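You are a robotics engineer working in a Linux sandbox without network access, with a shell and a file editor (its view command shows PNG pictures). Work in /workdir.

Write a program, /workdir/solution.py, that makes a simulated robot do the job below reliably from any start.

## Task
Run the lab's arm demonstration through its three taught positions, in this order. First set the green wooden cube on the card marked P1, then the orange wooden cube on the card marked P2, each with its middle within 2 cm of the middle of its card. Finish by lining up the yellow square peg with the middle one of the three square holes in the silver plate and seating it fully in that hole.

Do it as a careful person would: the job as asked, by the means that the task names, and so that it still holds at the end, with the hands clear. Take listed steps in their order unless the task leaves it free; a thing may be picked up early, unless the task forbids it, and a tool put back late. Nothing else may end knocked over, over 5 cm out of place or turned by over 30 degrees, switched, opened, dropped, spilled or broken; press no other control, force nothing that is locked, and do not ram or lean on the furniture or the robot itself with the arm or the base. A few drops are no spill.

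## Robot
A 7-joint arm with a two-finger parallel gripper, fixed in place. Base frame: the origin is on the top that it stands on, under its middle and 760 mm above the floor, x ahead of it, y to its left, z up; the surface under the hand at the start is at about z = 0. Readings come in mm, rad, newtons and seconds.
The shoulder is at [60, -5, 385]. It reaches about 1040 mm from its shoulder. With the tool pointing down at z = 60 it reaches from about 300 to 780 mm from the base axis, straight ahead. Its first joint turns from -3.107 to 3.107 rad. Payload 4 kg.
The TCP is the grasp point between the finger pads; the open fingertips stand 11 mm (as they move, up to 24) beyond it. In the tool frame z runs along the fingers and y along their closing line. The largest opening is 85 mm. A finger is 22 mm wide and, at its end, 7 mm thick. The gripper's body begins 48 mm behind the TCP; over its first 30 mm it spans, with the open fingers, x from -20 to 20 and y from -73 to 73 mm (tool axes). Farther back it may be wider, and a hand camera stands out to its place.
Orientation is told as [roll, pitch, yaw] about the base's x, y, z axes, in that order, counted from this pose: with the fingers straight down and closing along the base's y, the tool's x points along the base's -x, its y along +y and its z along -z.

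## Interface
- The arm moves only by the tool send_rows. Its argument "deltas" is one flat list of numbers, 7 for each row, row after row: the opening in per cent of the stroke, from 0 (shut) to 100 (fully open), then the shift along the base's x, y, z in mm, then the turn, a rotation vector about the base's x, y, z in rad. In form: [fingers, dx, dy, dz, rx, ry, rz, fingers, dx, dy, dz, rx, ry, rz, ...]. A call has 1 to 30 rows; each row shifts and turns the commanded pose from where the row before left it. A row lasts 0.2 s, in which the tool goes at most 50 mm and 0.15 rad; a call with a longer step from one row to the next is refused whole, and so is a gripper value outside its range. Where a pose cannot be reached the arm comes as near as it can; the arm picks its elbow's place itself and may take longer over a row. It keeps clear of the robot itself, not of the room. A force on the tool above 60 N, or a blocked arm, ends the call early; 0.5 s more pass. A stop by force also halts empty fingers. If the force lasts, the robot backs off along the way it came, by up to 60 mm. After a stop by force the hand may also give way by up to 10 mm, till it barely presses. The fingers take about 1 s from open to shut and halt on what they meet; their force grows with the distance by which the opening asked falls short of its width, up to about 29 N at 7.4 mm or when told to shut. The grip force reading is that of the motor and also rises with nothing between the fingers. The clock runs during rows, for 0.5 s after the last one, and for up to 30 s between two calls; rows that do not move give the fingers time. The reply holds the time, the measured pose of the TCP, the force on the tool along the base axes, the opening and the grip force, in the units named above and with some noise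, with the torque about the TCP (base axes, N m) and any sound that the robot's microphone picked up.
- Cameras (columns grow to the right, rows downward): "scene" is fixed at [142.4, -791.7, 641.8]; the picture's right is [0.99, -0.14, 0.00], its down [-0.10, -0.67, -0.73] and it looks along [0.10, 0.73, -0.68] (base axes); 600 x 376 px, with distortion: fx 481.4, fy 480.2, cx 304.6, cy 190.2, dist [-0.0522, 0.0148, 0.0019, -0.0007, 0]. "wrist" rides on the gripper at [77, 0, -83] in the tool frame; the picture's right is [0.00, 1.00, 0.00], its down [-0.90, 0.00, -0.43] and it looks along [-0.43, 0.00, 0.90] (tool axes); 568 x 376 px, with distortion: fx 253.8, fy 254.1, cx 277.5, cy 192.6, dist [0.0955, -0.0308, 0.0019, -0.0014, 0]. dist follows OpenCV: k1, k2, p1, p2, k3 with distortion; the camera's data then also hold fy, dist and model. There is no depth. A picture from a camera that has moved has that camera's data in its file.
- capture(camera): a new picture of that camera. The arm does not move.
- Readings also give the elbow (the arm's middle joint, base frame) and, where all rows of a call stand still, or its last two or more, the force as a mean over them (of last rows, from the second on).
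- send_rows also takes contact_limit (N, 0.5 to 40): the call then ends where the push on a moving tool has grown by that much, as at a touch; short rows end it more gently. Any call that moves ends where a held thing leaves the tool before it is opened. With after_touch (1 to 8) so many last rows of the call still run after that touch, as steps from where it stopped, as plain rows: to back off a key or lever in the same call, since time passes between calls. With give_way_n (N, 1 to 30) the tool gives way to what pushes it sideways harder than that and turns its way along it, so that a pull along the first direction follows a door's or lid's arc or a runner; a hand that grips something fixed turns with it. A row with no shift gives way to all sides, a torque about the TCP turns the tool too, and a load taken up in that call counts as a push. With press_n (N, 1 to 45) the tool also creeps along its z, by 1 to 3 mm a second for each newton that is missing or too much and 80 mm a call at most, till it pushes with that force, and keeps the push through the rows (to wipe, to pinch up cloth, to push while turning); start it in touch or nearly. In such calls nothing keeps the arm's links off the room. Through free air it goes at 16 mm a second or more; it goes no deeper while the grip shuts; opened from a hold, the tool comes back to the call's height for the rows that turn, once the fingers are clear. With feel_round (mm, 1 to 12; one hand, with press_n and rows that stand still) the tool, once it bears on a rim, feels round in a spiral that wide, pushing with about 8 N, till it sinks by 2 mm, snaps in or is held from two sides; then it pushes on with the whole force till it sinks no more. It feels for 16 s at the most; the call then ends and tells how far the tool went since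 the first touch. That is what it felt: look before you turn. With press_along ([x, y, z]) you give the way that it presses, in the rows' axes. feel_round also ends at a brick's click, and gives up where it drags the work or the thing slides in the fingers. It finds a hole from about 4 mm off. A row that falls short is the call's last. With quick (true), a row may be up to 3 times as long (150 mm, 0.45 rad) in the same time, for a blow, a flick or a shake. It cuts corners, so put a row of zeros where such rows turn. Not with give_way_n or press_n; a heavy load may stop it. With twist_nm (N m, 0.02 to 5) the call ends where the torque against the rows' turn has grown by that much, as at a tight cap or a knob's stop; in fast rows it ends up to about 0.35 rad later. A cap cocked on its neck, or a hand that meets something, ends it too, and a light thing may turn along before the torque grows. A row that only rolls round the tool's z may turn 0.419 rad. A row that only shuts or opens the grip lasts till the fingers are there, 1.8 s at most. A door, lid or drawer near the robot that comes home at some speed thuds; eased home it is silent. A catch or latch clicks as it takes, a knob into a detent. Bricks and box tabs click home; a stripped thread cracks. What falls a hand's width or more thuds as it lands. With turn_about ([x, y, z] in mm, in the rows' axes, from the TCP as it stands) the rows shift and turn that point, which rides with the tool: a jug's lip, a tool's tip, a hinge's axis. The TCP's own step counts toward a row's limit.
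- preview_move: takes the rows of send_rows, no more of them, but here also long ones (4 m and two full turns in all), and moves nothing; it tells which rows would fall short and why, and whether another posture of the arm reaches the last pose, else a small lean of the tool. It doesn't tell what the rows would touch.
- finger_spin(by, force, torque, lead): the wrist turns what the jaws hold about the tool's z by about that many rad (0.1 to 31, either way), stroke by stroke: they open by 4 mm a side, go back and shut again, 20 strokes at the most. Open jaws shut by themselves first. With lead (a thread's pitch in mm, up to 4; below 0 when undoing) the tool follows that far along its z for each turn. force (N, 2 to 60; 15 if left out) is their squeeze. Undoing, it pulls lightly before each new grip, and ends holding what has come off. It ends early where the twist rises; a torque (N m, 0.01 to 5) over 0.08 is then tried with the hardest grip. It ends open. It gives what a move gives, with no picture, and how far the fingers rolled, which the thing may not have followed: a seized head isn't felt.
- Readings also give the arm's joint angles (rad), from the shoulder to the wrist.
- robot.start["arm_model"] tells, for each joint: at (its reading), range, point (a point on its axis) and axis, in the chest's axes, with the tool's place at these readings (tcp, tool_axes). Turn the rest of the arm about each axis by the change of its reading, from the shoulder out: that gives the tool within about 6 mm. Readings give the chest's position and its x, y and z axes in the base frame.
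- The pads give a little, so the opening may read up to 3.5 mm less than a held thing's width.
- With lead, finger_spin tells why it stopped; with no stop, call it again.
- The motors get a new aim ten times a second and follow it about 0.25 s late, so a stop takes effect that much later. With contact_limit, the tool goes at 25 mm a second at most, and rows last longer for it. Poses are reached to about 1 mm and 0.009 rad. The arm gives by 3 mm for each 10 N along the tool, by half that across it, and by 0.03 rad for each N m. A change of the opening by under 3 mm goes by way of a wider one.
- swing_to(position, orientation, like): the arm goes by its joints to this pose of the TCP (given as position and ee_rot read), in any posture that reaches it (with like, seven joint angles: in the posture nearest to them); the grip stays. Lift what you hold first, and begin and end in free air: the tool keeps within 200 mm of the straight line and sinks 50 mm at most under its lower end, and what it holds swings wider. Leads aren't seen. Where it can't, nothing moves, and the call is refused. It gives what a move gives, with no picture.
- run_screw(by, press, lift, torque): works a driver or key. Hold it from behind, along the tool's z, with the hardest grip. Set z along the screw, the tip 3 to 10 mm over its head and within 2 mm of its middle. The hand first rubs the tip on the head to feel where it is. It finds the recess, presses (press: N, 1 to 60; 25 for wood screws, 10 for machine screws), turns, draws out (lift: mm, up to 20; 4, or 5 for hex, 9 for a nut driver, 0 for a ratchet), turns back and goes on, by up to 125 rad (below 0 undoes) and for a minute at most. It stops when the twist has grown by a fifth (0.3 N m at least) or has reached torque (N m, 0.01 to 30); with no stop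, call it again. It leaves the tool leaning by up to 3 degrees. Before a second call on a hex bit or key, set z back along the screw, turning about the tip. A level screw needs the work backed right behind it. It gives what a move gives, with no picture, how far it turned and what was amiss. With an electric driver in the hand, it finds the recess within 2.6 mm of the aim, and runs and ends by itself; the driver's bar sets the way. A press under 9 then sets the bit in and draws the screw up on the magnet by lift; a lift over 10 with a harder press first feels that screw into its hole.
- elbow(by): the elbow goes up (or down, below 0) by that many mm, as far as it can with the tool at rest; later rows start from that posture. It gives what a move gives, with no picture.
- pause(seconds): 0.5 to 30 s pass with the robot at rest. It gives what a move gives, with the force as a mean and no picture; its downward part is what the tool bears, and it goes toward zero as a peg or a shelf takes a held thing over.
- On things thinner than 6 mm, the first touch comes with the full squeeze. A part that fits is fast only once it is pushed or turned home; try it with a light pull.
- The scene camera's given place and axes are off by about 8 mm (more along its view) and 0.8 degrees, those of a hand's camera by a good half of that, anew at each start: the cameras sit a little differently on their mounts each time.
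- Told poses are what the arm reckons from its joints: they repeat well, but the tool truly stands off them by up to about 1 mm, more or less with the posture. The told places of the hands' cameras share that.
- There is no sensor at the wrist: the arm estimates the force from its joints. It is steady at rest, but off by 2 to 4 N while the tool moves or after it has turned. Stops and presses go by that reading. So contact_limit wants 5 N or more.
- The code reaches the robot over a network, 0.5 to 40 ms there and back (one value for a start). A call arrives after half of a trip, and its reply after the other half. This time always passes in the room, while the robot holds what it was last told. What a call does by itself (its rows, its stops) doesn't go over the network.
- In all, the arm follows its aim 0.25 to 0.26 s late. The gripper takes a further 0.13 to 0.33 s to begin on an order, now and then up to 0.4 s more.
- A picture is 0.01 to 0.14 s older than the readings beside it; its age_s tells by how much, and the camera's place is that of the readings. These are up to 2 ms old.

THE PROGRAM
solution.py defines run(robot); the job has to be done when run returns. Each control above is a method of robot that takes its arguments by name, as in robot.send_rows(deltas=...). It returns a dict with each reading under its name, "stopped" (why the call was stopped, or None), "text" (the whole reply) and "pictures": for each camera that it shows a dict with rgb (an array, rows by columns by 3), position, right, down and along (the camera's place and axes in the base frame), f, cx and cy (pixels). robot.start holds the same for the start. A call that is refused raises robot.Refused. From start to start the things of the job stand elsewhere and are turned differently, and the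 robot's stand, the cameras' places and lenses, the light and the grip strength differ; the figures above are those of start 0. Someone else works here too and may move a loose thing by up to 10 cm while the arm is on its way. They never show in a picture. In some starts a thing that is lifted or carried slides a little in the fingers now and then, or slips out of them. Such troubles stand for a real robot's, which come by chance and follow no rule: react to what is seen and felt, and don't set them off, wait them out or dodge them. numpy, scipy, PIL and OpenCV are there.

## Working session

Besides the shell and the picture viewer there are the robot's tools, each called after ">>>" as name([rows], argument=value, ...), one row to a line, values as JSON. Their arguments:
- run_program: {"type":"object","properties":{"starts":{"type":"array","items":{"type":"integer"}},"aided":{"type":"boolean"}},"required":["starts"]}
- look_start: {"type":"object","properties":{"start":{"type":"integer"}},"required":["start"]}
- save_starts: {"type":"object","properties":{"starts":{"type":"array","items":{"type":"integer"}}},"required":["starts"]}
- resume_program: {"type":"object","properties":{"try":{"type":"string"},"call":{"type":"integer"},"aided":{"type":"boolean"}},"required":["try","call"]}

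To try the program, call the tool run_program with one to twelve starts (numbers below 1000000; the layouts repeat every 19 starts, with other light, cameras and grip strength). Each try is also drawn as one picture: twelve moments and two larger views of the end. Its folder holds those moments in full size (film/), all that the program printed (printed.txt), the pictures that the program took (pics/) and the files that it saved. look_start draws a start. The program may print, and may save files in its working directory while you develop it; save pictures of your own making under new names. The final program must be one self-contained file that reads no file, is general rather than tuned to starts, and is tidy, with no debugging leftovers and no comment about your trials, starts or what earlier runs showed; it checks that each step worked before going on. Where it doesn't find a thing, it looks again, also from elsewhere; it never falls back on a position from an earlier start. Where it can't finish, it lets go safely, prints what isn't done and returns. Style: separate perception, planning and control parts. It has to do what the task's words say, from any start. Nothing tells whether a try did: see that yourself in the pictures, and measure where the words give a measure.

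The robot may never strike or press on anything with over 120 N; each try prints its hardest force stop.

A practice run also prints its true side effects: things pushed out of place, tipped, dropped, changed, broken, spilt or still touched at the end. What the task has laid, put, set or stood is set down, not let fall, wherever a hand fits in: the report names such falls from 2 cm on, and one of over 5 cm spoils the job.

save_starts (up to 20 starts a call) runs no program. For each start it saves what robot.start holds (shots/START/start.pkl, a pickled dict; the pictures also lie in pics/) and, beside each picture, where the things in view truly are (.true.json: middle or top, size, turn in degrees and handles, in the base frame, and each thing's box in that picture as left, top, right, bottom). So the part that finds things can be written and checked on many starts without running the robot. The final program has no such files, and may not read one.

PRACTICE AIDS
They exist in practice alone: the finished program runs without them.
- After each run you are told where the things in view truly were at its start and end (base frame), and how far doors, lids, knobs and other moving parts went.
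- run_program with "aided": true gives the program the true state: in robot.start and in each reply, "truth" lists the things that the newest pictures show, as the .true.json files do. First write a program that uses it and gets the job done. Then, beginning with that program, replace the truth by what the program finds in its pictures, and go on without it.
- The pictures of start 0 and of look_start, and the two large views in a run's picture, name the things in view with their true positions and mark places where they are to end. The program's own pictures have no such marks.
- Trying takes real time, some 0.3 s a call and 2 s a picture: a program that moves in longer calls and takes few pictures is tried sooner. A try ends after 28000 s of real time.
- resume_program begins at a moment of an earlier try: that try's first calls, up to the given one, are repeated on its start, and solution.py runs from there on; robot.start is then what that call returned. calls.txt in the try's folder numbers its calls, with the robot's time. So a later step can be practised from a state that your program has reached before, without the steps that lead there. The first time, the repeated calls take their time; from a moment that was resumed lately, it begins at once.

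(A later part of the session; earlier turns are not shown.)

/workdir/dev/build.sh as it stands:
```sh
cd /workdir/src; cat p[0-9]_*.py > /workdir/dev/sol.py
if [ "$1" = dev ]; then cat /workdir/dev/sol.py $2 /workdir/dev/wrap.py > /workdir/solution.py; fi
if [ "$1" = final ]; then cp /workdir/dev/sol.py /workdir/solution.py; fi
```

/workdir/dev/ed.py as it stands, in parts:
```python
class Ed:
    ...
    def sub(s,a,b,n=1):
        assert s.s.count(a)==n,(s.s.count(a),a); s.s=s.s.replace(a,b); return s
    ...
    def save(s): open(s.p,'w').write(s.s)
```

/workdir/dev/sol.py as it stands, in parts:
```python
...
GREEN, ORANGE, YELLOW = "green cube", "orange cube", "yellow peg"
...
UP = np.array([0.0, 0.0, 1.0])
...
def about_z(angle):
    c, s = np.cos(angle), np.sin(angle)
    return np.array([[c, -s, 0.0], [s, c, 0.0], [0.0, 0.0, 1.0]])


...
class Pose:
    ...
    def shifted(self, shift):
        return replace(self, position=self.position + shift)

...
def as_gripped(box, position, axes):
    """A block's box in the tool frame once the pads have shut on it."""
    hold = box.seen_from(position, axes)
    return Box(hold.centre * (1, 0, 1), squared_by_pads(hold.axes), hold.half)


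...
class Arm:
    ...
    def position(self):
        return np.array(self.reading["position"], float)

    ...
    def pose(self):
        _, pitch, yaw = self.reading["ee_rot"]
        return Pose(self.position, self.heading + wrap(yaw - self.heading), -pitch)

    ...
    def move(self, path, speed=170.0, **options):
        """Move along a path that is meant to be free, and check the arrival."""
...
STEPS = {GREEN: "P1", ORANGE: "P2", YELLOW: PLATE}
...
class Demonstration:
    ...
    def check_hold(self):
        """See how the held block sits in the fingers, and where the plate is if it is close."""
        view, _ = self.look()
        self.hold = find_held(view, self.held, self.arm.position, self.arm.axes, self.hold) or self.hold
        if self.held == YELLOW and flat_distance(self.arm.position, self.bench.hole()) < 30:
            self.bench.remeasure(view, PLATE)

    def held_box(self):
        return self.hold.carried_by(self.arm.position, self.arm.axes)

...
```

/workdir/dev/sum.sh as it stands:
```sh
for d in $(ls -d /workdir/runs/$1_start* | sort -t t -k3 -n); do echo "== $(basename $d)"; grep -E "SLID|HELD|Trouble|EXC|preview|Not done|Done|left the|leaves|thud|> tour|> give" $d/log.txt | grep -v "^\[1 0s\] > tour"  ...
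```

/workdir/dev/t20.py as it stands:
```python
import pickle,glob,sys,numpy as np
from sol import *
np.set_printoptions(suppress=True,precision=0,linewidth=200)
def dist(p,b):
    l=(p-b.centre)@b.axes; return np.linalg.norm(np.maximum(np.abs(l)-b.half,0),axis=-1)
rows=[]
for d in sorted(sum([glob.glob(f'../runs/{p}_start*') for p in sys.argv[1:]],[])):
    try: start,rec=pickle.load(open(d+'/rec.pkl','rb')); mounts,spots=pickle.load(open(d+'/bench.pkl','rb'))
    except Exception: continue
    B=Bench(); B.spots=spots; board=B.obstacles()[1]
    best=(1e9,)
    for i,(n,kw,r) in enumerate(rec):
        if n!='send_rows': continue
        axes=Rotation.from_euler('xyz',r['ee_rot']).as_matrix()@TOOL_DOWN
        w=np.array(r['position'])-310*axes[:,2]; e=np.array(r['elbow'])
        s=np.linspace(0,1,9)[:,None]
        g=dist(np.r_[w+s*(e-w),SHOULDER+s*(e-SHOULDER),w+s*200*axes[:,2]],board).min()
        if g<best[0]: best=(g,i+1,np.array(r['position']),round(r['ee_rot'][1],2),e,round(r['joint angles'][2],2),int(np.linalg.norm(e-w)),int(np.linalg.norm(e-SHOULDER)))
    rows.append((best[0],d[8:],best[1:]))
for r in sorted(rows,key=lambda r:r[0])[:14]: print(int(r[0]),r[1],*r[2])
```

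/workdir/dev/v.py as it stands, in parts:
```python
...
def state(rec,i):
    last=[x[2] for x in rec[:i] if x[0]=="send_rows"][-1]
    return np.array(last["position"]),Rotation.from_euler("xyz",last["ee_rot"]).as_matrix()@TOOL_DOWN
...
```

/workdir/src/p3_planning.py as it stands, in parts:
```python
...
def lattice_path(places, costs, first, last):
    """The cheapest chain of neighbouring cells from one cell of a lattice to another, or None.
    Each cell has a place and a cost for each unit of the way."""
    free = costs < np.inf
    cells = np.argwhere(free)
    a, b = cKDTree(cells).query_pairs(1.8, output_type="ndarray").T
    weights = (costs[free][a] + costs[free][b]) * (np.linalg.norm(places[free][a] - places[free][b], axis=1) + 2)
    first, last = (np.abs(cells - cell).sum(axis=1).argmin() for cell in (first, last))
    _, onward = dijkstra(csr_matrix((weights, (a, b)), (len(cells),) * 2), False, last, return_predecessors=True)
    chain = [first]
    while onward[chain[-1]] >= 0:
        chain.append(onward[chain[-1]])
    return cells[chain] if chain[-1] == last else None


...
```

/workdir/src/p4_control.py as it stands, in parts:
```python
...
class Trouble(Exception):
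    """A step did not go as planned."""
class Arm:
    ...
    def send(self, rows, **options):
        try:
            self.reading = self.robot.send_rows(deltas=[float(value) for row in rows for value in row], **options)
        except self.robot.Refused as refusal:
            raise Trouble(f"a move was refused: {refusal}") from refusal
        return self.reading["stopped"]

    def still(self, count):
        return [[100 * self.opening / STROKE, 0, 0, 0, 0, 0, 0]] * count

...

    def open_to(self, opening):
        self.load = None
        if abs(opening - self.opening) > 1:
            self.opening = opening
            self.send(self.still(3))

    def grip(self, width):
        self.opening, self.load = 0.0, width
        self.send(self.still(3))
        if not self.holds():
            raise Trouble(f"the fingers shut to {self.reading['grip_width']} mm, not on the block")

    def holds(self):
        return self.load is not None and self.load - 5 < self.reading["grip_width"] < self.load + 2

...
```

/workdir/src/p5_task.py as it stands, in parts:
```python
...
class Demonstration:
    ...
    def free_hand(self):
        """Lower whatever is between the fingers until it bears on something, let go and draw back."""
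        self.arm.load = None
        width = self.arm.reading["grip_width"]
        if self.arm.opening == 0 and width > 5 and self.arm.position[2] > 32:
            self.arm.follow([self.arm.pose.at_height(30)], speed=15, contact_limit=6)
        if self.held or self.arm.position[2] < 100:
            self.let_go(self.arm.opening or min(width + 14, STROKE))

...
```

>>> run_program(starts=[101,102,105,111,115,112,113,114], aided=true)

```text
start 101: the program ran to its end; ended at 148 s after 112 calls; force stops 0; side effects: none; picture: runs/018_start101/film.png
truly, at the start (base frame, mm): wooden cube middle [213.0, -84.0, 20.0], turned 4.0 degrees; first taught point top [74.0, -265.0, 0.0], turned -45.0 degrees; wooden cube middle [422.0, -273.0, 20.0], turned 64.0 degrees; second taught point top [145.0, -336.0, 0.0], turned -45.0 degrees; square peg middle [383.0, -363.0, 38.0], turned 15.0 degrees; medium square hole top [280.0, -421.0, 6.0], turned -45.0 degrees; square peg middle [332.0, -311.0, 38.0], turned -54.0 degrees; square peg middle [431.0, -410.0, 38.0], turned -40.0 degrees; servo button middle [465.0, -595.0, 54.0], slid to -0.0 (shut 0.0, open 4.0); console power switch middle [519.0, -548.0, 61.0], turned to 0.0 degrees (shut 0.0, open 90.0); hex key middle [516.0, -445.0, 3.0], turned 35.0 degrees; upright button middle [501.0, -631.0, 54.0], slid to -0.0 (shut 0.0, open 4.0); joint selector middle [568.0, -603.0, 61.0], turned to -67.5 degrees (shut -68.0, open 68.0); run button middle [538.0, -668.0, 54.0], slid to -0.0 (shut 0.0, open 4.0); cross screwdriver middle [615.0, -367.0, 15.0], turned -25.0 degrees
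truly, at the end (base frame, mm): wooden cube middle [76.0, -267.0, 20.0], turned 45.0 degrees; first taught point top [74.0, -265.0, 0.0], turned -45.0 degrees; wooden cube middle [146.0, -336.0, 20.0], turned 135.0 degrees; second taught point top [145.0, -336.0, 0.0], turned -45.0 degrees; square peg middle [280.0, -421.0, 44.0], turned -45.0 degrees; medium square hole top [280.0, -421.0, 6.0], turned -45.0 degrees; square peg middle [332.0, -311.0, 38.0], turned -54.0 degrees; square peg middle [431.0, -410.0, 38.0], turned -40.0 degrees; servo button middle [465.0, -595.0, 54.0], slid to -0.0 (shut 0.0, open 4.0); hex key middle [516.0, -445.0, 3.0], turned 35.0 degrees; console power switch middle [519.0, -548.0, 61.0], turned to 0.0 degrees (shut 0.0, open 90.0)
truly, parts that move: servo button slides from 0 (shut) to 4 (open) mm: -0 at the start, -0 to -0 on the way, -0 at the end; console power switch turns from 0 (shut) to 90 (open) degrees: 0 at the start, 0 to 0 on the way, 0 at the end; upright button slides from 0 (shut) to 4 (open) mm: -0 at the start, -0 to -0 on the way, -0 at the end; joint selector turns from -68 (shut) to 68 (open) degrees: -67.5 at the start, -67.5 to -67.5 on the way, -67.5 at the end; run button slides from 0 (shut) to 4 (open) mm: -0 at the start, -0 to -0 on the way, -0 at the end

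start 102: the program ran to its end; ended at 183 s after 127 calls; force stops 0; side effects: none; picture: runs/018_start102/film.png
truly, at the start (base frame, mm): wooden cube middle [169.0, 71.0, 20.0], turned -42.0 degrees; first taught point top [145.0, -194.0, 0.0], turned -45.0 degrees; wooden cube middle [390.0, -131.0, 20.0], turned -62.0 degrees; second taught point top [216.0, -265.0, 0.0], turned -45.0 degrees; square peg middle [279.0, -256.0, 38.0], turned -46.0 degrees; medium square hole top [351.0, -351.0, 6.0], turned -45.0 degrees
truly, at the end (base frame, mm): wooden cube middle [146.0, -196.0, 20.0], turned -135.0 degrees; first taught point top [145.0, -194.0, 0.0], turned -45.0 degrees; wooden cube middle [217.0, -266.0, 20.0], turned -90.0 degrees; second taught point top [216.0, -265.0, 0.0], turned -45.0 degrees; square peg middle [351.0, -351.0, 44.0], turned -45.0 degrees; medium square hole top [351.0, -351.0, 6.0], turned -45.0 degrees; square peg middle [311.0, -148.0, 38.0], turned -54.0 degrees; square peg middle [410.0, -247.0, 38.0], turned -40.0 degrees; hex key middle [495.0, -283.0, 3.0], turned 35.0 degrees; cross screwdriver middle [594.0, -205.0, 15.0], turned -25.0 degrees
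truly, parts that move: servo button slides from 0 (shut) to 4 (open) mm: -0 at the start, -0 to -0 on the way, -0 at the end; console power switch turns from 0 (shut) to 90 (open) degrees: 0 at the start, 0 to 0 on the way, 0 at the end; upright button slides from 0 (shut) to 4 (open) mm: -0 at the start, -0 to -0 on the way, -0 at the end; flywheel guard turns from 0 (shut) to 92 (open) degrees: -0 at the start, -0 to -0 on the way, -0 at the end; flywheel turns from 0 (shut) to 360 (open) degrees: 0 at the start, 0 to 0 on the way, 0 at the end; rig speed dial turns from -50 (shut) to 50 (open) degrees: -50 at the start, -50 to -50 on the way, -50 at the end

start 105: the program ran to its end; ended at 156 s after 118 calls; force stops 0; side effects: none; picture: runs/018_start105/film.png
truly, at the start (base frame, mm): wooden cube middle [186.0, -244.0, 20.0], turned -133.0 degrees; first taught point top [74.0, -265.0, 0.0], turned -45.0 degrees; wooden cube middle [290.0, -322.0, 20.0], turned -113.0 degrees; second taught point top [145.0, -336.0, 0.0], turned -45.0 degrees; square peg middle [436.0, -269.0, 38.0], turned 83.0 degrees; medium square hole top [280.0, -421.0, 6.0], turned -45.0 degrees
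truly, at the end (base frame, mm): wooden cube middle [75.0, -266.0, 20.0], turned -135.0 degrees; first taught point top [74.0, -265.0, 0.0], turned -45.0 degrees; wooden cube middle [145.0, -336.0, 20.0], turned -45.0 degrees; second taught point top [145.0, -336.0, 0.0], turned -45.0 degrees; square peg middle [280.0, -421.0, 44.0], turned 45.0 degrees; medium square hole top [280.0, -421.0, 6.0], turned -45.0 degrees; square peg middle [429.0, -172.0, 38.0], turned -54.0 degrees; square peg middle [528.0, -271.0, 38.0], turned -40.0 degrees; servo button middle [465.0, -595.0, 54.0], slid to -0.0 (shut 0.0, open 4.0); console power switch middle [519.0, -548.0, 61.0], turned to 0.0 degrees (shut 0.0, open 90.0)
truly, parts that move: servo button slides from 0 (shut) to 4 (open) mm: -0 at the start, -0 to -0 on the way, -0 at the end; console power switch turns from 0 (shut) to 90 (open) degrees: 0 at the start, 0 to 0 on the way, 0 at the end; upright button slides from 0 (shut) to 4 (open) mm: -0 at the start, -0 to -0 on the way, -0 at the end; joint selector turns from -68 (shut) to 68 (open) degrees: -67.5 at the start, -67.5 to -67.5 on the way, -67.5 at the end

start 111: the program ran to its end; ended at 249 s after 195 calls; force stops 0; side effects: none; picture: runs/018_start111/film.png
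truly, at the start (base frame, mm): wooden cube middle [186.0, -33.0, 20.0], turned 23.0 degrees; first taught point top [74.0, -265.0, 0.0], turned -45.0 degrees; wooden cube middle [244.0, -228.0, 20.0], turned 78.0 degrees; second taught point top [145.0, -336.0, 0.0], turned -45.0 degrees; square peg middle [432.0, -299.0, 38.0], turned -147.0 degrees; medium square hole top [280.0, -421.0, 6.0], turned -45.0 degrees; servo button middle [465.0, -595.0, 54.0], slid to -0.0 (shut 0.0, open 4.0); console power switch middle [519.0, -548.0, 61.0], turned to 0.0 degrees (shut 0.0, open 90.0); upright button middle [501.0, -631.0, 54.0], slid to -0.0 (shut 0.0, open 4.0); square peg middle [548.0, -251.0, 38.0], turned -40.0 degrees; square peg middle [449.0, -152.0, 38.0], turned -54.0 degrees; joint selector middle [568.0, -603.0, 61.0], turned to -67.5 degrees (shut -68.0, open 68.0); run button middle [538.0, -668.0, 54.0], slid to -0.0 (shut 0.0, open 4.0); jog minus button middle [610.0, -660.0, 54.0], slid to -0.0 (shut 0.0, open 4.0); hex key middle [633.0, -286.0, 3.0], turned 35.0 degrees; park button middle [574.0, -704.0, 54.0], slid to -0.0 (shut 0.0, open 4.0)
truly, at the end (base frame, mm): wooden cube middle [74.0, -266.0, 20.0], turned -45.0 degrees; first taught point top [74.0, -265.0, 0.0], turned -45.0 degrees; wooden cube middle [146.0, -337.0, 20.0], turned 45.0 degrees; second taught point top [145.0, -336.0, 0.0], turned -45.0 degrees; square peg middle [280.0, -421.0, 44.0], turned 45.0 degrees; medium square hole top [280.0, -421.0, 6.0], turned -45.0 degrees; square peg middle [449.0, -152.0, 38.0], turned -54.0 degrees; servo button middle [465.0, -595.0, 54.0], slid to -0.0 (shut 0.0, open 4.0); square peg middle [548.0, -251.0, 38.0],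 turned -40.0 degrees; console power switch middle [519.0, -548.0, 61.0], turned to 0.0 degrees (shut 0.0, open 90.0)
truly, parts that move: servo button slides from 0 (shut) to 4 (open) mm: -0 at the start, -0 to -0 on the way, -0 at the end; console power switch turns from 0 (shut) to 90 (open) degrees: 0 at the start, 0 to 0 on the way, 0 at the end; upright button slides from 0 (shut) to 4 (open) mm: -0 at the start, -0 to -0 on the way, -0 at the end; joint selector turns from -68 (shut) to 68 (open) degrees: -67.5 at the start, -67.5 to -67.5 on the way, -67.5 at the end; run button slides from 0 (shut) to 4 (open) mm: -0 at the start, -0 to -0 on the way, -0 at the end; jog minus button slides from 0 (shut) to 4 (open) mm: -0 at the start, -0 to -0 on the way, -0 at the end; park button slides from 0 (shut) to 4 (open) mm: -0 at the start, -0 to -0 on the way, -0 at the end; teaching arm upper jaw slides from 0 (shut) to 11 (open) mm: 0 at the start, 0 to 0 on the way, 0 at the end

start 115: the program ran to its end; ended at 182 s after 131 calls; force stops 0; side effects: none; picture: runs/018_start115/film.png
truly, at the start (base frame, mm): wooden cube middle [161.0, -70.0, 20.0], turned -171.0 degrees; first taught point top [74.0, -265.0, 0.0], turned -45.0 degrees; wooden cube middle [349.0, -221.0, 20.0], turned 168.0 degrees; second taught point top [145.0, -336.0, 0.0], turned -45.0 degrees; square peg middle [236.0, -298.0, 38.0], turned -84.0 degrees; medium square hole top [280.0, -421.0, 6.0], turned -45.0 degrees; square peg middle [361.0, -340.0, 38.0], turned -40.0 degrees; square peg middle [262.0, -241.0, 38.0], turned -54.0 degrees; hex key middle [446.0, -375.0, 3.0], turned 35.0 degrees; cross screwdriver middle [545.0, -297.0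, 15.0], turned -25.0 degrees; servo button middle [465.0, -595.0, 54.0], slid to -0.0 (shut 0.0, open 4.0); upright button middle [501.0, -631.0, 54.0], slid to -0.0 (shut 0.0, open 4.0)
truly, at the end (base frame, mm): wooden cube middle [81.0, -256.0, 20.0], turned -166.0 degrees; first taught point top [74.0, -265.0, 0.0], turned -45.0 degrees; wooden cube middle [145.0, -336.0, 20.0], turned 165.0 degrees; second taught point top [145.0, -336.0, 0.0], turned -45.0 degrees; square peg middle [280.0, -421.0, 44.0], turned -135.0 degrees; medium square hole top [280.0, -421.0, 6.0], turned -45.0 degrees; square peg middle [262.0, -241.0, 38.0], turned -54.0 degrees; square peg middle [361.0, -340.0, 38.0], turned -40.0 degrees; hex key middle [446.0, -375.0, 3.0], turned 35.0 degrees; servo button middle [465.0, -595.0, 54.0], slid to -0.0 (shut 0.0, open 4.0); console power switch middle [519.0, -548.0, 61.0], turned to 0.0 degrees (shut 0.0, open 90.0)
truly, parts that move: servo button slides from 0 (shut) to 4 (open) mm: -0 at the start, -0 to -0 on the way, -0 at the end; upright button slides from 0 (shut) to 4 (open) mm: -0 at the start, -0 to -0 on the way, -0 at the end; console power switch turns from 0 (shut) to 90 (open) degrees: 0 at the start, 0 to 0 on the way, 0 at the end; joint selector turns from -68 (shut) to 68 (open) degrees: -67.5 at the start, -67.5 to -67.5 on the way, -67.5 at the end

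start 112: the program ran to its end; ended at 157 s after 111 calls; force stops 0; side effects: none; picture: runs/018_start112/film.png
truly, at the start (base frame, mm): wooden cube middle [-1.0, -173.0, 20.0], turned -73.0 degrees; first taught point top [74.0, -265.0, 0.0], turned -45.0 degrees; wooden cube middle [356.0, -370.0, 20.0], turned -118.0 degrees; second taught point top [145.0, -336.0, 0.0], turned -45.0 degrees; square peg middle [386.0, -298.0, 38.0], turned 72.0 degrees; medium square hole top [280.0, -421.0, 6.0], turned -45.0 degrees; square peg middle [356.0, -245.0, 38.0], turned -54.0 degrees
truly, at the end (base frame, mm): wooden cube middle [75.0, -266.0, 20.0], turned -45.0 degrees; first taught point top [74.0, -265.0, 0.0], turned -45.0 degrees; wooden cube middle [145.0, -336.0, 20.0], turned -45.0 degrees; second taught point top [145.0, -336.0, 0.0], turned -45.0 degrees; square peg middle [280.0, -421.0, 44.0], turned 135.0 degrees; medium square hole top [280.0, -421.0, 6.0], turned -45.0 degrees; square peg middle [356.0, -245.0, 38.0], turned -54.0 degrees; square peg middle [456.0, -343.0, 38.0], turned -40.0 degrees
truly, parts that move: servo button slides from 0 (shut) to 4 (open) mm: -0 at the start, -0 to -0 on the way, -0 at the end; console power switch turns from 0 (shut) to 90 (open) degrees: 0 at the start, 0 to 0 on the way, 0 at the end; upright button slides from 0 (shut) to 4 (open) mm: -0 at the start, -0 to -0 on the way, -0 at the end; joint selector turns from -68 (shut) to 68 (open) degrees: -67.5 at the start, -67.5 to -67.5 on the way, -67.5 at the end

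start 113: the program ran to its end; ended at 190 s after 138 calls; force stops 0; side effects: none; picture: runs/018_start113/film.png
truly, at the start (base frame, mm): wooden cube middle [117.0, -177.0, 20.0], turned -21.0 degrees; first taught point top [74.0, -265.0, 0.0], turned -45.0 degrees; wooden cube middle [294.0, -175.0, 20.0], turned 29.0 degrees; second taught point top [145.0, -336.0, 0.0], turned -45.0 degrees; square peg middle [344.0, -283.0, 38.0], turned 53.0 degrees; medium square hole top [280.0, -421.0, 6.0], turned -45.0 degrees; square peg middle [290.0, -269.0, 38.0], turned -54.0 degrees
truly, at the end (base frame, mm): wooden cube middle [75.0, -266.0, 20.0], turned -45.0 degrees; first taught point top [74.0, -265.0, 0.0], turned -45.0 degrees; wooden cube middle [144.0, -336.0, 20.0], turned 45.0 degrees; second taught point top [145.0, -336.0, 0.0], turned -45.0 degrees; square peg middle [280.0, -421.0, 44.0], turned 45.0 degrees; medium square hole top [280.0, -421.0, 6.0], turned -45.0 degrees; square peg middle [290.0, -269.0, 38.0], turned -54.0 degrees; square peg middle [389.0, -368.0, 38.0], turned -40.0 degrees; hex key middle [474.0, -403.0, 3.0], turned 35.0 degrees; cross screwdriver middle [573.0, -325.0, 15.0], turned -25.0 degrees
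truly, parts that move: servo button slides from 0 (shut) to 4 (open) mm: -0 at the start, -0 to -0 on the way, -0 at the end; upright button slides from 0 (shut) to 4 (open) mm: -0 at the start, -0 to -0 on the way, -0 at the end; joint selector turns from -68 (shut) to 68 (open) degrees: -67.5 at the start, -67.5 to -67.5 on the way, -67.5 at the end; console power switch turns from 0 (shut) to 90 (open) degrees: 0 at the start, 0 to 0 on the way, 0 at the end

start 114: the program ran to its end; ended at 167 s after 117 calls; force stops 0; side effects: none; picture: runs/018_start114/film.png
truly, at the start (base frame, mm): wooden cube middle [192.0, -57.0, 20.0], turned -145.0 degrees; first taught point top [74.0, -265.0, 0.0], turned -45.0 degrees; wooden cube middle [302.0, -323.0, 20.0], turned -85.0 degrees; second taught point top [145.0, -336.0, 0.0], turned -45.0 degrees; square peg middle [375.0, -355.0, 38.0], turned 116.0 degrees; medium square hole top [280.0, -421.0, 6.0], turned -45.0 degrees
truly, at the end (base frame, mm): wooden cube middle [74.0, -265.0, 20.0], turned 135.0 degrees; first taught point top [74.0, -265.0, 0.0], turned -45.0 degrees; wooden cube middle [145.0, -336.0, 20.0], turned -135.0 degrees; second taught point top [145.0, -336.0, 0.0], turned -45.0 degrees; square peg middle [280.0, -421.0, 44.0], turned 45.0 degrees; medium square hole top [280.0, -421.0, 6.0], turned -45.0 degrees; square peg middle [395.0, -206.0, 38.0], turned -54.0 degrees; square peg middle [494.0, -305.0, 38.0], turned -40.0 degrees; servo button middle [465.0, -595.0, 54.0], slid to -0.0 (shut 0.0, open 4.0); console power switch middle [519.0, -548.0, 61.0], turned to 0.0 degrees (shut 0.0, open 90.0)
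truly, parts that move: servo button slides from 0 (shut) to 4 (open) mm: -0 at the start, -0 to -0 on the way, -0 at the end; console power switch turns from 0 (shut) to 90 (open) degrees: 0 at the start, 0 to 0 on the way, 0 at the end; upright button slides from 0 (shut) to 4 (open) mm: -0 at the start, -0 to -0 on the way, -0 at the end; joint selector turns from -68 (shut) to 68 (open) degrees: -67.5 at the start, -67.5 to -67.5 on the way, -67.5 at the end
```

```bash
cd /workdir/dev; sh sum.sh 018 140 30; grep -c leant ../runs/018*/log.txt | grep -v ":0"; grep -c elbow ../runs/018*/calls.txt | tr '\n' ' '; python t20.py 018 | head -4
```

```text
== 018_start101
[36 51s] SLID [ 8.2 -0.9 23.9] change [ 8.  -0.1 14.3] 0.0 world [  75.7 -266.1   19.4] bottom -0.8
[66 90s] SLID [ 0.9 -0.9 23.8] change [ 0.6  0.3 17. ] -0.0 world [ 176.8 -321.2   18.7] bottom -1.4
[112 148s] Done: both cubes are on their cards and the peg is seated.
== 018_start102
[30 52s] SLID [ 2.6  1.2 34. ] change [ 8.6  0.3 15.3] 0.0 world [217.8  -4.4  18.9] bottom -1.1
[36 58s] Trouble: the green cube is not yet in its place
[127 183s] Done: both cubes are on their cards and the peg is seated.
== 018_start105
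[44 67s] Trouble: the orange cube is no longer where it was
[65 92s] SLID [-1.9 -0.7 24.4] change [-1.3 -0.1 18. ] -0.0 world [ 258.  -289.9   18.9] bottom -1.2
[118 156s] Done: both cubes are on their cards and the peg is seated.
== 018_start111
[90 120s] SLID [-7.3 -1.1 36.6] change [-7.4 -0.2 16.5] 0.0 world [ 371.5 -354.5   37.2] bottom -0.4
[92 123s] Trouble: the block has left the fingers
[110 145s] SLID [ 0.  -1.2  1.2] change [ 0.6 -1.2 -2.7] 20.1 world [ 312.1 -359.6   33.8] bottom 14.3
[113 149s] SLID [ 0.1 -0.7  4.5] change [0.1 0.5 3.3] -20.6 world [ 344.7 -306.8   28.7] bottom 10.4
[122 160s] Trouble: the yellow peg is not yet in its place
[138 183s] SLID [ 0.6 -0.4 16.9] change [ 0.7 -0.4 -0.8] -3.3 world [ 344.3 -278.1   51.7] bottom 15.5
[144 190s] SLID [-1.  -1.1 17.4] change [-0.9 -0.1  0.9] 2.5 world [ 342.9 -215.4   53.9] bottom 15.8
[153 200s] Trouble: the yellow peg is not yet in its place
[195 249s] Done: both cubes are on their cards and the peg is seated.
== 018_start112
[27 42s] SLID [ 4.4 -0.6 23.3] change [ 4.5 -0.6 13.9] -3.8 world [  -0.8 -170.3   21.9] bottom 0.5
[63 90s] SLID [-5.5 -0.3 24.1] change [-5.   0.1 17.1] 0.0 world [ 141.6 -332.5   19.4] bottom -0.6
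[111 156s] Done: both cubes are on their cards and the peg is seated.
== 018_start113
[78 108s] SLID [-3.7 -0.5 48.4] change [-3.5 -0.5 28.6] 0.0 world [ 324.1 -342.2   49.2] bottom 11.6
[84 115s] Trouble: the yellow peg is not yet in its place
[100 137s] Trouble: the block has left the fingers
[101 138s]       ! 27 [316.6, -359.6, 105.9] [0.002, 0.007, -2.826] 0.0 [1.4, -0.8, -0.7] stopped in row 3: the held thing left the tool; th
[138 190s] Done: both cubes are on their cards and the peg is seated.
== 018_start114
[117 167s] Done: both cubes are on their cards and the peg is seated.
== 018_start115
[36 54s] SLID [-0.3 -0.5 10.7] change [0.3 0.1 0.5] 2.8 world [  79.2 -256.9   35.8] bottom 14.7
[54 81s] Trouble: the orange cube is no longer where it was
[131 182s] Done: both cubes are on their cards and the peg is seated.
../runs/018_start101/calls.txt:0 ../runs/018_start102/calls.txt:0 ../runs/018_start105/calls.txt:0 ../runs/018_start111/calls.txt:0 ../runs/018_start112/calls.txt:0 ../runs/018_start113/calls.txt:0 ../runs/018_start114/calls.txt:0 ../runs/018_start115/calls.txt:2 172 018_start115 16 [210. -65. 100.] 0.56 [377.  86. 648.] 0.6 314 420
204 018_start102 21 [176.  79.  34.] -0.41 [412. 112. 586.] -0.5 313 420
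306 018_start114 33 [210.  23.  44.] 0.56 [ 221. -385.  442.] -1.01 313 421
349 018_start105 87 [ 437. -268.   93.] 0.01 [ 270. -231.  667.] -0.3 314 420
```

```bash
cd /workdir/dev; cat > lv.sh <<'E'
awk -v a=$2 -v b=$3 '{n=substr($1,2)+0; if(n>=a&&n<=b)print}' ../runs/$1/log.txt | sed -E "s/\[-?[0-9]\.[0-9]+, -?[0-9.]+, -?[0-9.]+, -?[0-9.]+, -?[0-9.]+, -?[0-9.]+, -?[0-9.]+\]$//; s/ +/ /g" | cut -c1-${4:-135}
E
sh lv.sh 018_start111 84 96; echo; sh lv.sh 018_start113 95 106; echo; sh lv.sh 018_start115 14 42; grep elbow ../runs/018_start115/calls.txt; sh lv.sh 018_start114 28 36
```

```text
[84 115s] truth ('peg30', (433, -298, 38), -148, 0)
[84 115s] > carry True
[86 117s] . 4 [433.9, -298.5, 73.4] [-0.009, -0.002, 2.138] 30.1 [0.4, -1.7, -1.8] 
[87 117s] truth ('peg30', (434, -298, 53), -148, 1)
[87 117s] held [ 0.1 -0.9 20. ] change [ 0. -0.9 0.3] -0.0 world [ 434.9 -297.9 53.4] bottom 15.7
[89 120s] . 12 [370.2, -361.6, 73.8] [0.003, 0.002, 1.529] 30.1 [3.8, -0.9, 3.0] 
[90 120s] truth ('peg30', (370, -355, 38), 178, 0)
[90 120s] SLID [-7.3 -1.1 36.6] change [-7.4 -0.2 16.5] 0.0 world [ 371.5 -354.5 37.2] bottom -0.4
[92 123s] . 10 [337.6, -387.4, 117.7] [0.0, -0.003, 1.265] 0.0 [0.2, -2.7, -1.4] 
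[92 123s] Trouble: the block has left the fingers
[92 123s] > recover
[93 125s] . 3 [337.7, -387.4, 117.6] [0.0, -0.003, 1.265] 14.0 [-0.5, -2.4, -1.4] 
[94 127s] . 9 [337.8, -387.2, 203.0] [0.0, -0.002, 1.265] 14.0 [1.8, -2.1, -1.1] 
[95 127s] truth ('peg30', (311, -358, 15), 51, 90)
[96 127s] block yellow peg [ 312.4 -358. 15. ] 138 doubt 2.2 
[96 127s] > pick_up yellow peg True

[95 133s] . 9 [325.2, -341.9, 63.7] [0.005, 0.004, -2.962] 60.4 [-0.7, -0.4, -1.1] 
[97 135s] . 3 [325.2, -341.9, 63.8] [0.005, 0.004, -2.962] 29.9 [-0.1, -0.5, -1.4] 
[98 135s] truth ('peg30', (325, -341, 38), 10, 0)
[98 135s] > carry True
[100 137s] . 6 [316.8, -359.8, 107.6] [0.002, 0.007, -2.826] 13.3 [0.9, 0.5, -1.1] 
[100 137s] Trouble: the block has left the fingers
[100 137s] > recover
[101 138s] ! 27 [316.6, -359.6, 105.9] [0.002, 0.007, -2.826] 0.0 [1.4, -0.8, -0.7] stopped in row 3: the held thing left the tool; the
[102 140s] . 3 [316.6, -359.6, 105.8] [0.002, 0.005, -2.826] 26.9 [0.9, -0.4, -0.7] 
[103 142s] . 9 [316.3, -359.7, 191.6] [0.002, 0.007, -2.826] 26.9 [-1.4, -0.3, -1.3] 
[104 142s] truth ('peg30', (304, -358, 38), 17, 0)
[104 142s] block yellow peg [ 303.4 -358.2 37.5] 15 doubt 7.4 scene
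[105 142s] > pick_up yellow peg True

[15 30s] . 29 [215.4, -70.3, 150.7] [-0.004, 0.546, 0.187] 85.1 [1.5, 0.2, 1.3] 
[16 32s] . 7 [209.9, -64.8, 100.3] [0.002, 0.56, 0.117] 85.1 [1.2, -0.8, 2.4] 
[17 34s] ! 0 [210.3, -64.9, 100.3] [0.002, 0.558, 0.117] 85.1 [1.3, -0.7, 1.2] out of reach, approached as far as the arm can: row 1
[20 39s] . 3 [210.1, -64.9, 100.3] [0.002, 0.56, 0.117] 70.5 [1.9, 0.3, 1.0] 
[21 42s] . 14 [184.2, -66.7, 58.6] [0.004, 0.56, 0.164] 70.5 [-1.0, -2.6, 0.8] 
[23 44s] . 9 [164.6, -70.3, 28.5] [0.004, 0.56, 0.164] 70.5 [1.0, -0.1, 1.1] 
[25 46s] . 3 [165.0, -70.1, 28.7] [-0.005, 0.553, 0.159] 40.1 [0.4, 1.5, -0.6] 
[26 46s] > carry True
[28 48s] . 4 [165.2, -70.2, 45.0] [0.003, 0.553, 0.164] 40.1 [0.7, 2.3, -2.0] 
[29 49s] ! 0 [165.1, -70.2, 44.9] [0.003, 0.553, 0.164] 40.1 [0.5, 2.3, -2.2] out of reach, approached as far as the arm can: row 1
[30 49s] truth ('cube40', (161, -70, 36), -171, 1)
[30 49s] held [-0.8 -0.5 10.2] change [-0.4 -0.5 0.3] 0.0 world [160.6 -71.4 35.8] bottom 15.7
[32 52s] . 10 [149.0, -204.2, 44.7] [-0.009, 0.553, 0.213] 40.1 [2.0, 3.5, -0.8] 
[33 52s] truth ('cube40', (145, -205, 36), -167, 0)
[33 52s] held [-0.6 -0.5 10.2] change [ 0.3 -0. -0. ] 0.0 world [ 144.4 -205.9 35.7] bottom 15.6
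[35 54s] . 7 [84.3, -255.2, 45.0] [0.01, 0.552, 0.246] 40.1 [0.9, 1.9, -0.4] 
[36 54s] truth ('cube40', (81, -256, 36), -166, 1)
[36 54s] SLID [-0.3 -0.5 10.7] change [0.3 0.1 0.5] 2.8 world [ 79.2 -256.9 35.8] bottom 14.7
[38 55s] . 3 [84.6, -255.7, 45.8] [-0.007, 0.512, 0.246] 40.1 [-1.1, 1.1, -1.3] 
[39 55s] truth ('cube40', (81, -256, 37), -166, 2)
[39 55s] held [-0.4 -0.2 10.7] change [-0.1 0.3 -0. ] -0.0 world [ 79.9 -257.1 36.3] bottom 16.0
[40 55s] > set_down
[41 58s] ! 12 [84.3, -255.6, 30.3] [0.002, 0.503, 0.25] 40.1 [1.0, 1.0, 1.6] stopped in row 10: the force on the tool changed by as muc
[42 58s] truth ('cube40', (81, -256, 21), -166, 3)
[42 58s] held [-0.4 -0.5 10.6] change [-0. -0.3 -0. ] -0.0 world [ 79.8 -257.3 20.8] bottom 0.7
17 34.0 s elbow
29 48.8 s elbow
[28 56s] . 9 [208.8, 23.4, 28.5] [0.0, 0.56, -0.977] 70.5 [1.3, -0.2, 1.6] 
[30 58s] . 3 [208.8, 23.5, 28.6] [0.0, 0.56, -0.977] 40.0 [1.6, -0.9, 1.5] 
[31 58s] truth ('cube40', (206, 28, 20), -146, 0)
[31 58s] > carry True
[33 60s] . 4 [209.5, 23.2, 44.4] [0.0, 0.56, -0.977] 40.0 [0.4, -0.8, -0.8] 
[34 60s] truth ('cube40', (207, 27, 36), -146, 0)
[34 60s] held [ 0.2 -0.9 10. ] change [ 0.5 -0.9 0. ] 0.0 world [205.7 27.2 36. ] bottom 16.0
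[36 64s] . 11 [233.0, -78.1, 44.1] [0.0, 0.558, -1.446] 40.0 [2.9, -0.9, -1.5] 
```

```bash
cd /workdir/dev; python - <<'E'
from ed import Ed
(Ed('p3_planning.py')
 .sub('''    Each cell has a place and a cost for each unit of the way."""''','''    Each cell has a place and a cost for each unit of the way. Levels are changed straight up or down."""''')
 .sub('cKDTree(cells).query_pairs(1.8, output_type="ndarray").T','cKDTree(cells * (1, 1, 1.4)).query_pairs(1.5, output_type="ndarray").T')
 .save())
(Ed('p4_control.py')
 .sub('''    def open_to(self, opening):
        self.load = None
        if abs(opening - self.opening) > 1:
            self.opening = opening
            self.send(self.still(3))

    def grip(self, width):
        self.opening, self.load = 0.0, width
        self.send(self.still(3))
        if not self.holds():
            raise Trouble(f"the fingers shut to {self.reading['grip_width']} mm, not on the block")
''','''    def settle_fingers(self):
        """Give the fingers time to come to rest; returns how far apart they are."""
        self.send(self.still(3))
        return self.reading["grip_width"]

    def open_to(self, opening):
        self.load = None
        if abs(opening - self.opening) > 1:
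            self.opening = opening
            self.settle_fingers()

    def grip(self, width):
        self.opening, self.load = 0.0, width
        reached = self.settle_fingers()
        if not self.holds():
            raise Trouble(f"the fingers shut to {reached} mm, not on the block")
''').save())
(Ed('p5_task.py')
 .sub('''        width = self.arm.reading["grip_width"]
''','''        width = self.arm.settle_fingers()
''').save())
E
sh build.sh dev; (python t18.py 0 1 2 3 4 5 6 7 8 9 > a.txt 2>&1 &) ; python t18.py 10 11 12 13 14 15 16 17 18 > b.txt 2>&1; sleep 25; cat a.txt b.txt
```

```text
0 legs3 gap27 h 16 | legs3 gap19 h 16 | legs3 gap16 h 44
1 legs3 gap13 h 16 | legs3 gap16 h 44 | legs3 gap16 h 44
2 legs2 gap40 h 16 | legs3 gap28 h 16 | legs2 gap16 h 44
3 legs3 gap12 h 16 | legs3 gap28 h 16 | legs2 gap16 h 44
4 legs4 gap14 h 16 | legs3 gap10 h 44 | legs2 gap 5 h 44
5 legs2 gap60 h 16 | legs3 gap21 h 16 | legs3 gap16 h 44
6 legs4 gap26 h 16 | legs4 gap25 h 16 | legs3 gap16 h 44
7 legs5 gap17 h 30 | legs7 gap14 h 44 | legs2 gap15 h 44
8 legs5 gap20 h 16 | legs3 gap38 h 16 | legs3 gap14 h 44
9 legs4 gap20 h 16 | legs5 gap17 h 16 | legs2 gap14 h 44
10 legs2 gap60 h 16 | legs3 gap14 h 16 | legs4 gap16 h 44
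11 legs2 gap48 h 16 | legs4 gap25 h 16 | legs4 gap16 h 44
12 legs3 gap12 h 16 | legs4 gap11 h 30 | legs4 gap16 h 44
13 legs2 gap15 h 16 | legs2 gap47 h 16 | legs3 gap16 h 44
14 legs3 gap38 h 16 | legs3 gap45 h 16 | legs3 gap16 h 44
15 legs3 gap39 h 16 | legs3 gap36 h 16 | legs2 gap16 h 44
16 legs5 gap17 h 30 | legs3 gap36 h 16 | legs4 gap16 h 44
17 legs3 gap19 h 16 | legs4 gap16 h 44 | legs3 gap16 h 44
18 legs2 gap20 h 16 | legs3 gap26 h 16 | legs4 gap15 h 44
```

```bash
cd /workdir/dev; cat > weak.py <<'E'


def _hooks():
    carry = Demonstration.carry; state = {"left": 1}
    def carry_(self, to_goal):
        out = carry(self, to_goal)
        if state["left"] and self.held == YELLOW and out[1].square:
            state["left"] -= 1
            k = int(self.arm.robot.start["pictures"]["scene"]["rgb"].sum()) % 1000
            k = CASES[round(self.bench.blocks[GREEN].box.centre[0] / 20)] if False else k % 4
            print("TESTCASE", k)
            hole = self.bench.hole(); here = self.arm.pose; b = self.held_box()
            if k == 3:
                def insert_(self): raise Trouble("test: no hole")
                Demonstration.insert = insert_
                return out
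            off, floor = [((4, 3), 28), ((-25, 18), 28), ((0, 62), 0)][k]
            shift = np.r_[hole[:2] - b.centre[:2], 0] + about_z(hole[2]) @ np.r_[off, 0]
            self.arm.move([here.shifted(shift), here.shifted(shift + (floor + 0.5 - b.bottom) * UP)], speed=30)
            box = self.held_box()
            self.arm.open_to(44)
            self.arm.move([self.arm.pose.shifted((self.held_box().top - 8 + 22.9 - self.arm.position[2]) * UP)], speed=30)
            self.arm.grip(30)
            self.hold = as_gripped(box, self.arm.position, self.arm.axes)
            self.arm.move([self.arm.pose.shifted(6 * UP)], speed=20)
            self.check_hold()
            out = carry(self, to_goal)
        return out
    Demonstration.carry = carry_
_hooks()
TROUBLES_ALLOWED = 5
for _k in [k for k in STEPS if k != YELLOW]: del STEPS[_k]
E
python - <<'E'
s=open('/workdir/dev/weak.py').read()
s=s.replace('''            k = int(self.arm.robot.start["pictures"]["scene"]["rgb"].sum()) % 1000
            k = CASES[round(self.bench.blocks[GREEN].box.centre[0] / 20)] if False else k % 4
''','''            g = self.bench.blocks[GREEN].box.centre[:2]
            k = int(np.argmin([np.hypot(*(g - c)) for c in ((146, -230), (296, -284), (50, -176), (-49, -215))]))
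''')
open('/workdir/dev/weak.py','w').write(s)
E
sh build.sh dev /workdir/dev/weak.py
```

```text
(no output)
```

>>> run_program(starts=[100,104,108,109], aided=true)

```text
start 100: the program ran to its end; ended at 78 s after 55 calls; force stops 0; side effects: none; picture: runs/019_start100/film.png
truly, at the start (base frame, mm): wooden cube middle [146.0, -230.0, 20.0], turned 45.0 degrees; first taught point top [74.0, -265.0, 0.0], turned -45.0 degrees; wooden cube middle [329.0, -194.0, 20.0], turned 42.0 degrees; second taught point top [145.0, -336.0, 0.0], turned -45.0 degrees; square peg middle [351.0, -319.0, 38.0], turned -59.0 degrees; medium square hole top [280.0, -421.0, 6.0], turned -45.0 degrees
truly, at the end (base frame, mm): wooden cube middle [146.0, -230.0, 20.0], turned 45.0 degrees; first taught point top [74.0, -265.0, 0.0], turned -45.0 degrees; wooden cube middle [329.0, -194.0, 20.0], turned 42.0 degrees; second taught point top [145.0, -336.0, 0.0], turned -45.0 degrees; square peg middle [280.0, -421.0, 44.0], turned -45.0 degrees; medium square hole top [280.0, -421.0, 6.0], turned -45.0 degrees; square peg middle [429.0, -172.0, 38.0], turned -54.0 degrees; servo button middle [465.0, -595.0, 54.0], slid to -0.0 (shut 0.0, open 4.0); console power switch middle [519.0, -548.0, 61.0], turned to 0.0 degrees (shut 0.0, open 90.0)
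truly, parts that move: servo button slides from 0 (shut) to 4 (open) mm: -0 at the start, -0 to -0 on the way, -0 at the end; console power switch turns from 0 (shut) to 90 (open) degrees: 0 at the start, 0 to 0 on the way, 0 at the end; upright button slides from 0 (shut) to 4 (open) mm: -0 at the start, -0 to -0 on the way, -0 at the end; joint selector turns from -68 (shut) to 68 (open) degrees: -67.5 at the start, -67.5 to -67.5 on the way, -67.5 at the end

start 104: the program ran to its end; ended at 109 s after 84 calls; force stops 0; side effects: none; picture: runs/019_start104/film.png
truly, at the start (base frame, mm): wooden cube middle [296.0, -284.0, 20.0], turned -127.0 degrees; first taught point top [74.0, -265.0, 0.0], turned -45.0 degrees; wooden cube middle [404.0, -336.0, 20.0], turned 125.0 degrees; second taught point top [145.0, -336.0, 0.0], turned -45.0 degrees; square peg middle [317.0, -336.0, 38.0], turned -54.0 degrees; medium square hole top [280.0, -421.0, 6.0], turned -45.0 degrees; square peg middle [389.0, -212.0, 38.0], turned -54.0 degrees
truly, at the end (base frame, mm): wooden cube middle [296.0, -284.0, 20.0], turned -127.0 degrees; first taught point top [74.0, -265.0, 0.0], turned -45.0 degrees; wooden cube middle [404.0, -336.0, 20.0], turned 125.0 degrees; second taught point top [145.0, -336.0, 0.0], turned -45.0 degrees; square peg middle [280.0, -422.0, 44.0], turned -135.0 degrees; medium square hole top [280.0, -421.0, 6.0], turned -45.0 degrees; square peg middle [389.0, -212.0, 38.0], turned -54.0 degrees; square peg middle [488.0, -311.0, 38.0], turned -40.0 degrees; servo button middle [465.0, -595.0, 54.0], slid to -0.0 (shut 0.0, open 4.0); console power switch middle [519.0, -548.0, 61.0], turned to 0.0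 degrees (shut 0.0, open 90.0)
truly, parts that move: servo button slides from 0 (shut) to 4 (open) mm: -0 at the start, -0 to -0 on the way, -0 at the end; console power switch turns from 0 (shut) to 90 (open) degrees: 0 at the start, 0 to 0 on the way, 0 at the end; upright button slides from 0 (shut) to 4 (open) mm: -0 at the start, -0 to -0 on the way, -0 at the end; joint selector turns from -68 (shut) to 68 (open) degrees: -67.5 at the start, -67.5 to -67.5 on the way, -67.5 at the end

start 108: the program ran to its end; ended at 121 s after 100 calls; force stops 0; side effects: none; picture: runs/019_start108/film.png
truly, at the start (base frame, mm): wooden cube middle [50.0, -176.0, 20.0], turned -135.0 degrees; first taught point top [74.0, -265.0, 0.0], turned -45.0 degrees; wooden cube middle [221.0, -250.0, 20.0], turned -136.0 degrees; second taught point top [145.0, -336.0, 0.0], turned -45.0 degrees; square peg middle [395.0, -272.0, 38.0], turned -97.0 degrees; medium square hole top [280.0, -421.0, 6.0], turned -45.0 degrees
truly, at the end (base frame, mm): wooden cube middle [50.0, -176.0, 20.0], turned -135.0 degrees; first taught point top [74.0, -265.0, 0.0], turned -45.0 degrees; wooden cube middle [221.0, -250.0, 20.0], turned -136.0 degrees; second taught point top [145.0, -336.0, 0.0], turned -45.0 degrees; square peg middle [280.0, -421.0, 44.0], turned -135.0 degrees; medium square hole top [280.0, -421.0, 6.0], turned -45.0 degrees; square peg middle [378.0, -223.0, 38.0], turned -54.0 degrees; square peg middle [477.0, -322.0, 38.0], turned -40.0 degrees; console power switch middle [519.0, -548.0, 61.0], turned to 0.0 degrees (shut 0.0, open 90.0)
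truly, parts that move: servo button slides from 0 (shut) to 4 (open) mm: -0 at the start, -0 to -0 on the way, -0 at the end; console power switch turns from 0 (shut) to 90 (open) degrees: 0 at the start, 0 to 0 on the way, 0 at the end; upright button slides from 0 (shut) to 4 (open) mm: -0 at the start, -0 to -0 on the way, -0 at the end; joint selector turns from -68 (shut) to 68 (open) degrees: -67.5 at the start, -67.5 to -67.5 on the way, -67.5 at the end

start 109: the program ran to its end; ended at 105 s after 96 calls; force stops 0; side effects: none; picture: runs/019_start109/film.png
truly, at the start (base frame, mm): wooden cube middle [-49.0, -215.0, 20.0], turned 58.0 degrees; first taught point top [74.0, -265.0, 0.0], turned -45.0 degrees; wooden cube middle [171.0, -279.0, 20.0], turned 8.0 degrees; second taught point top [145.0, -336.0, 0.0], turned -45.0 degrees; square peg middle [310.0, -337.0, 38.0], turned -30.0 degrees; medium square hole top [280.0, -421.0, 6.0], turned -45.0 degrees; square peg middle [377.0, -356.0, 38.0], turned -40.0 degrees; square peg middle [278.0, -257.0, 38.0], turned -54.0 degrees; servo button middle [465.0, -595.0, 54.0], slid to -0.0 (shut 0.0, open 4.0); console power switch middle [519.0, -549.0, 61.0], turned to 0.0 degrees (shut 0.0, open 90.0); upright button middle [501.0, -632.0, 54.0], slid to -0.0 (shut 0.0, open 4.0); hex key middle [462.0, -391.0, 3.0], turned 35.0 degrees; marker pen middle [354.0, -778.0, 9.0], turned -45.0 degrees; marker pen middle [297.0, -834.0, 9.0], turned -45.0 degrees; run button middle [537.0, -668.0, 54.0], slid to -0.0 (shut 0.0, open 4.0); joint selector middle [568.0, -603.0, 61.0], turned to -67.5 degrees (shut -68.0, open 68.0)
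truly, at the end (base frame, mm): wooden cube middle [-49.0, -215.0, 20.0], turned 58.0 degrees; first taught point top [74.0, -265.0, 0.0], turned -45.0 degrees; wooden cube middle [171.0, -279.0, 20.0], turned 8.0 degrees; second taught point top [145.0, -336.0, 0.0], turned -45.0 degrees; square peg middle [71.0, -467.0, 38.0], turned 0.0 degrees; medium square hole top [280.0, -421.0, 6.0], turned -45.0 degrees; square peg middle [278.0, -257.0, 38.0], turned -54.0 degrees; square peg middle [377.0, -356.0, 38.0], turned -40.0 degrees; servo button middle [465.0, -595.0, 54.0], slid to -0.0 (shut 0.0, open 4.0); marker pen middle [354.0, -778.0, 9.0], turned -45.0 degrees
truly, parts that move: servo button slides from 0 (shut) to 4 (open) mm: -0 at the start, -0 to -0 on the way, -0 at the end; console power switch turns from 0 (shut) to 90 (open) degrees: 0 at the start, 0 to 0 on the way, 0 at the end; upright button slides from 0 (shut) to 4 (open) mm: -0 at the start, -0 to -0 on the way, -0 at the end; run button slides from 0 (shut) to 4 (open) mm: -0 at the start, -0 to -0 on the way, -0 at the end; joint selector turns from -68 (shut) to 68 (open) degrees: -67.5 at the start, -67.5 to -67.5 on the way, -67.5 at the end
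```

```bash
cd /workdir/dev; for d in ../runs/019_start*; do echo "== $d"; sed -n '/TESTCASE/,$p' $d/log.txt | grep -E "TEST|Trouble|EXC|Done|Not done|> |SLID|HELD|peg30" | sed -E "s/ +/ /g" | cut -c1-110 | head -24; done
```

```text
== ../runs/019_start100
[31 41s] TESTCASE 0
[37 50s] truth ('peg30', (285, -423, 72), -44, 1)
[40 51s] truth ('peg30', (280, -422, 72), -45, 1)
[41 51s] > insert
[43 52s] truth ('peg30', (279, -422, 71), -45, 1)
[51 74s] truth ('peg30', (280, -421, 44), -45, 0)
[51 74s] > inspect
[55 78s] Done: both cubes are on their cards and the peg is seated.
== ../runs/019_start104
[34 49s] TESTCASE 1
[40 58s] truth ('peg30', (277, -391, 71), -135, 1)
[43 59s] truth ('peg30', (276, -390, 72), -135, 0)
[44 59s] > set_down
[46 61s] truth ('peg30', (277, -391, 66), -135, 1)
[49 66s] truth ('peg30', (277, -391, 66), -135, 0)
[49 66s] Trouble: the yellow peg is not yet in its place
[49 66s] > recover
[52 68s] > pick_up yellow peg True
[64 83s] > carry True
[67 84s] truth ('peg30', (277, -391, 82), -135, 0)
[70 86s] truth ('peg30', (280, -420, 81), -135, 0)
[71 86s] > insert
[73 88s] truth ('peg30', (280, -421, 72), -135, 0)
[80 104s] truth ('peg30', (280, -422, 44), -135, 0)
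[80 104s] > inspect
[84 109s] Done: both cubes are on their cards and the peg is seated.
== ../runs/019_start108
[34 51s] TESTCASE 2
[40 62s] truth ('peg30', (324, -378, 44), -135, 0)
[40 62s] SLID [-1.3 -0.5 49.3] change [-0.6 -0.5 -3.2] -8.8 world [ 324.9 -378.1 47.9] bottom 8.6
[43 64s] truth ('peg30', (324, -378, 44), -135, 9)
[43 64s] SLID [ 0.5 -0.8 47.5] change [ 1.8 -0.3 -1.7] 0.0 world [ 323.9 -378.9 49.6] bottom 12.0
[44 64s] > set_down
[46 66s] truth ('peg30', (324, -378, 39), -135, 9)
[50 70s] Trouble: the yellow peg does not reach the table
[50 70s] > recover
[51 70s] > carry True
[55 71s] > set_down
[64 80s] truth ('peg30', (321, -382, 38), -135, 0)
[65 80s] Trouble: the yellow peg is not yet in its place
[65 80s] > recover
[68 82s] > pick_up yellow peg True
[80 98s] > carry True
[83 99s] truth ('peg30', (321, -382, 82), -135, 0)
[86 102s] truth ('peg30', (280, -421, 81), -135, 0)
[87 102s] > insert
[89 103s] truth ('peg30', (280, -421, 71), -135, 0)
[96 117s] truth ('peg30', (280, -421, 44), -135, 0)
[96 117s] > inspect
[100 121s] Done: both cubes are on their cards and the peg is seated.
== ../runs/019_start109
[34 48s] TESTCASE 3
[34 48s] Trouble: test: no hole
[34 48s] > recover
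[35 48s] > carry True
[38 50s] truth ('peg30', (278, -422, 81), 45, 0)
[39 50s] Trouble: test: no hole
[39 50s] > recover
[40 50s] > carry False
[43 54s] truth ('peg30', (204, -469, 72), 17, 0)
[46 57s] truth ('peg30', (172, -501, 53), 0, 0)
[47 57s] > set_down
[49 60s] truth ('peg30', (173, -501, 38), 0, 0)
[52 64s] Trouble: the yellow peg is not yet in its place
[52 64s] > recover
[55 66s] > pick_up yellow peg True
[67 79s] > carry True
[70 82s] truth ('peg30', (222, -469, 78), 19, 0)
[70 82s] SLID [ 0.6 -0.6 23.7] change [ 0.8 -0.6 3.3] 0.0 world [ 222.1 -468.6 77.9] bottom 40.3
[73 86s] truth ('peg30', (279, -421, 81), 45, 0)
[74 86s] Trouble: test: no hole
[74 86s] > recover
[75 86s] > carry True
[78 87s] truth ('peg30', (279, -422, 82), 45, 0)
[79 87s] Trouble: test: no hole
```

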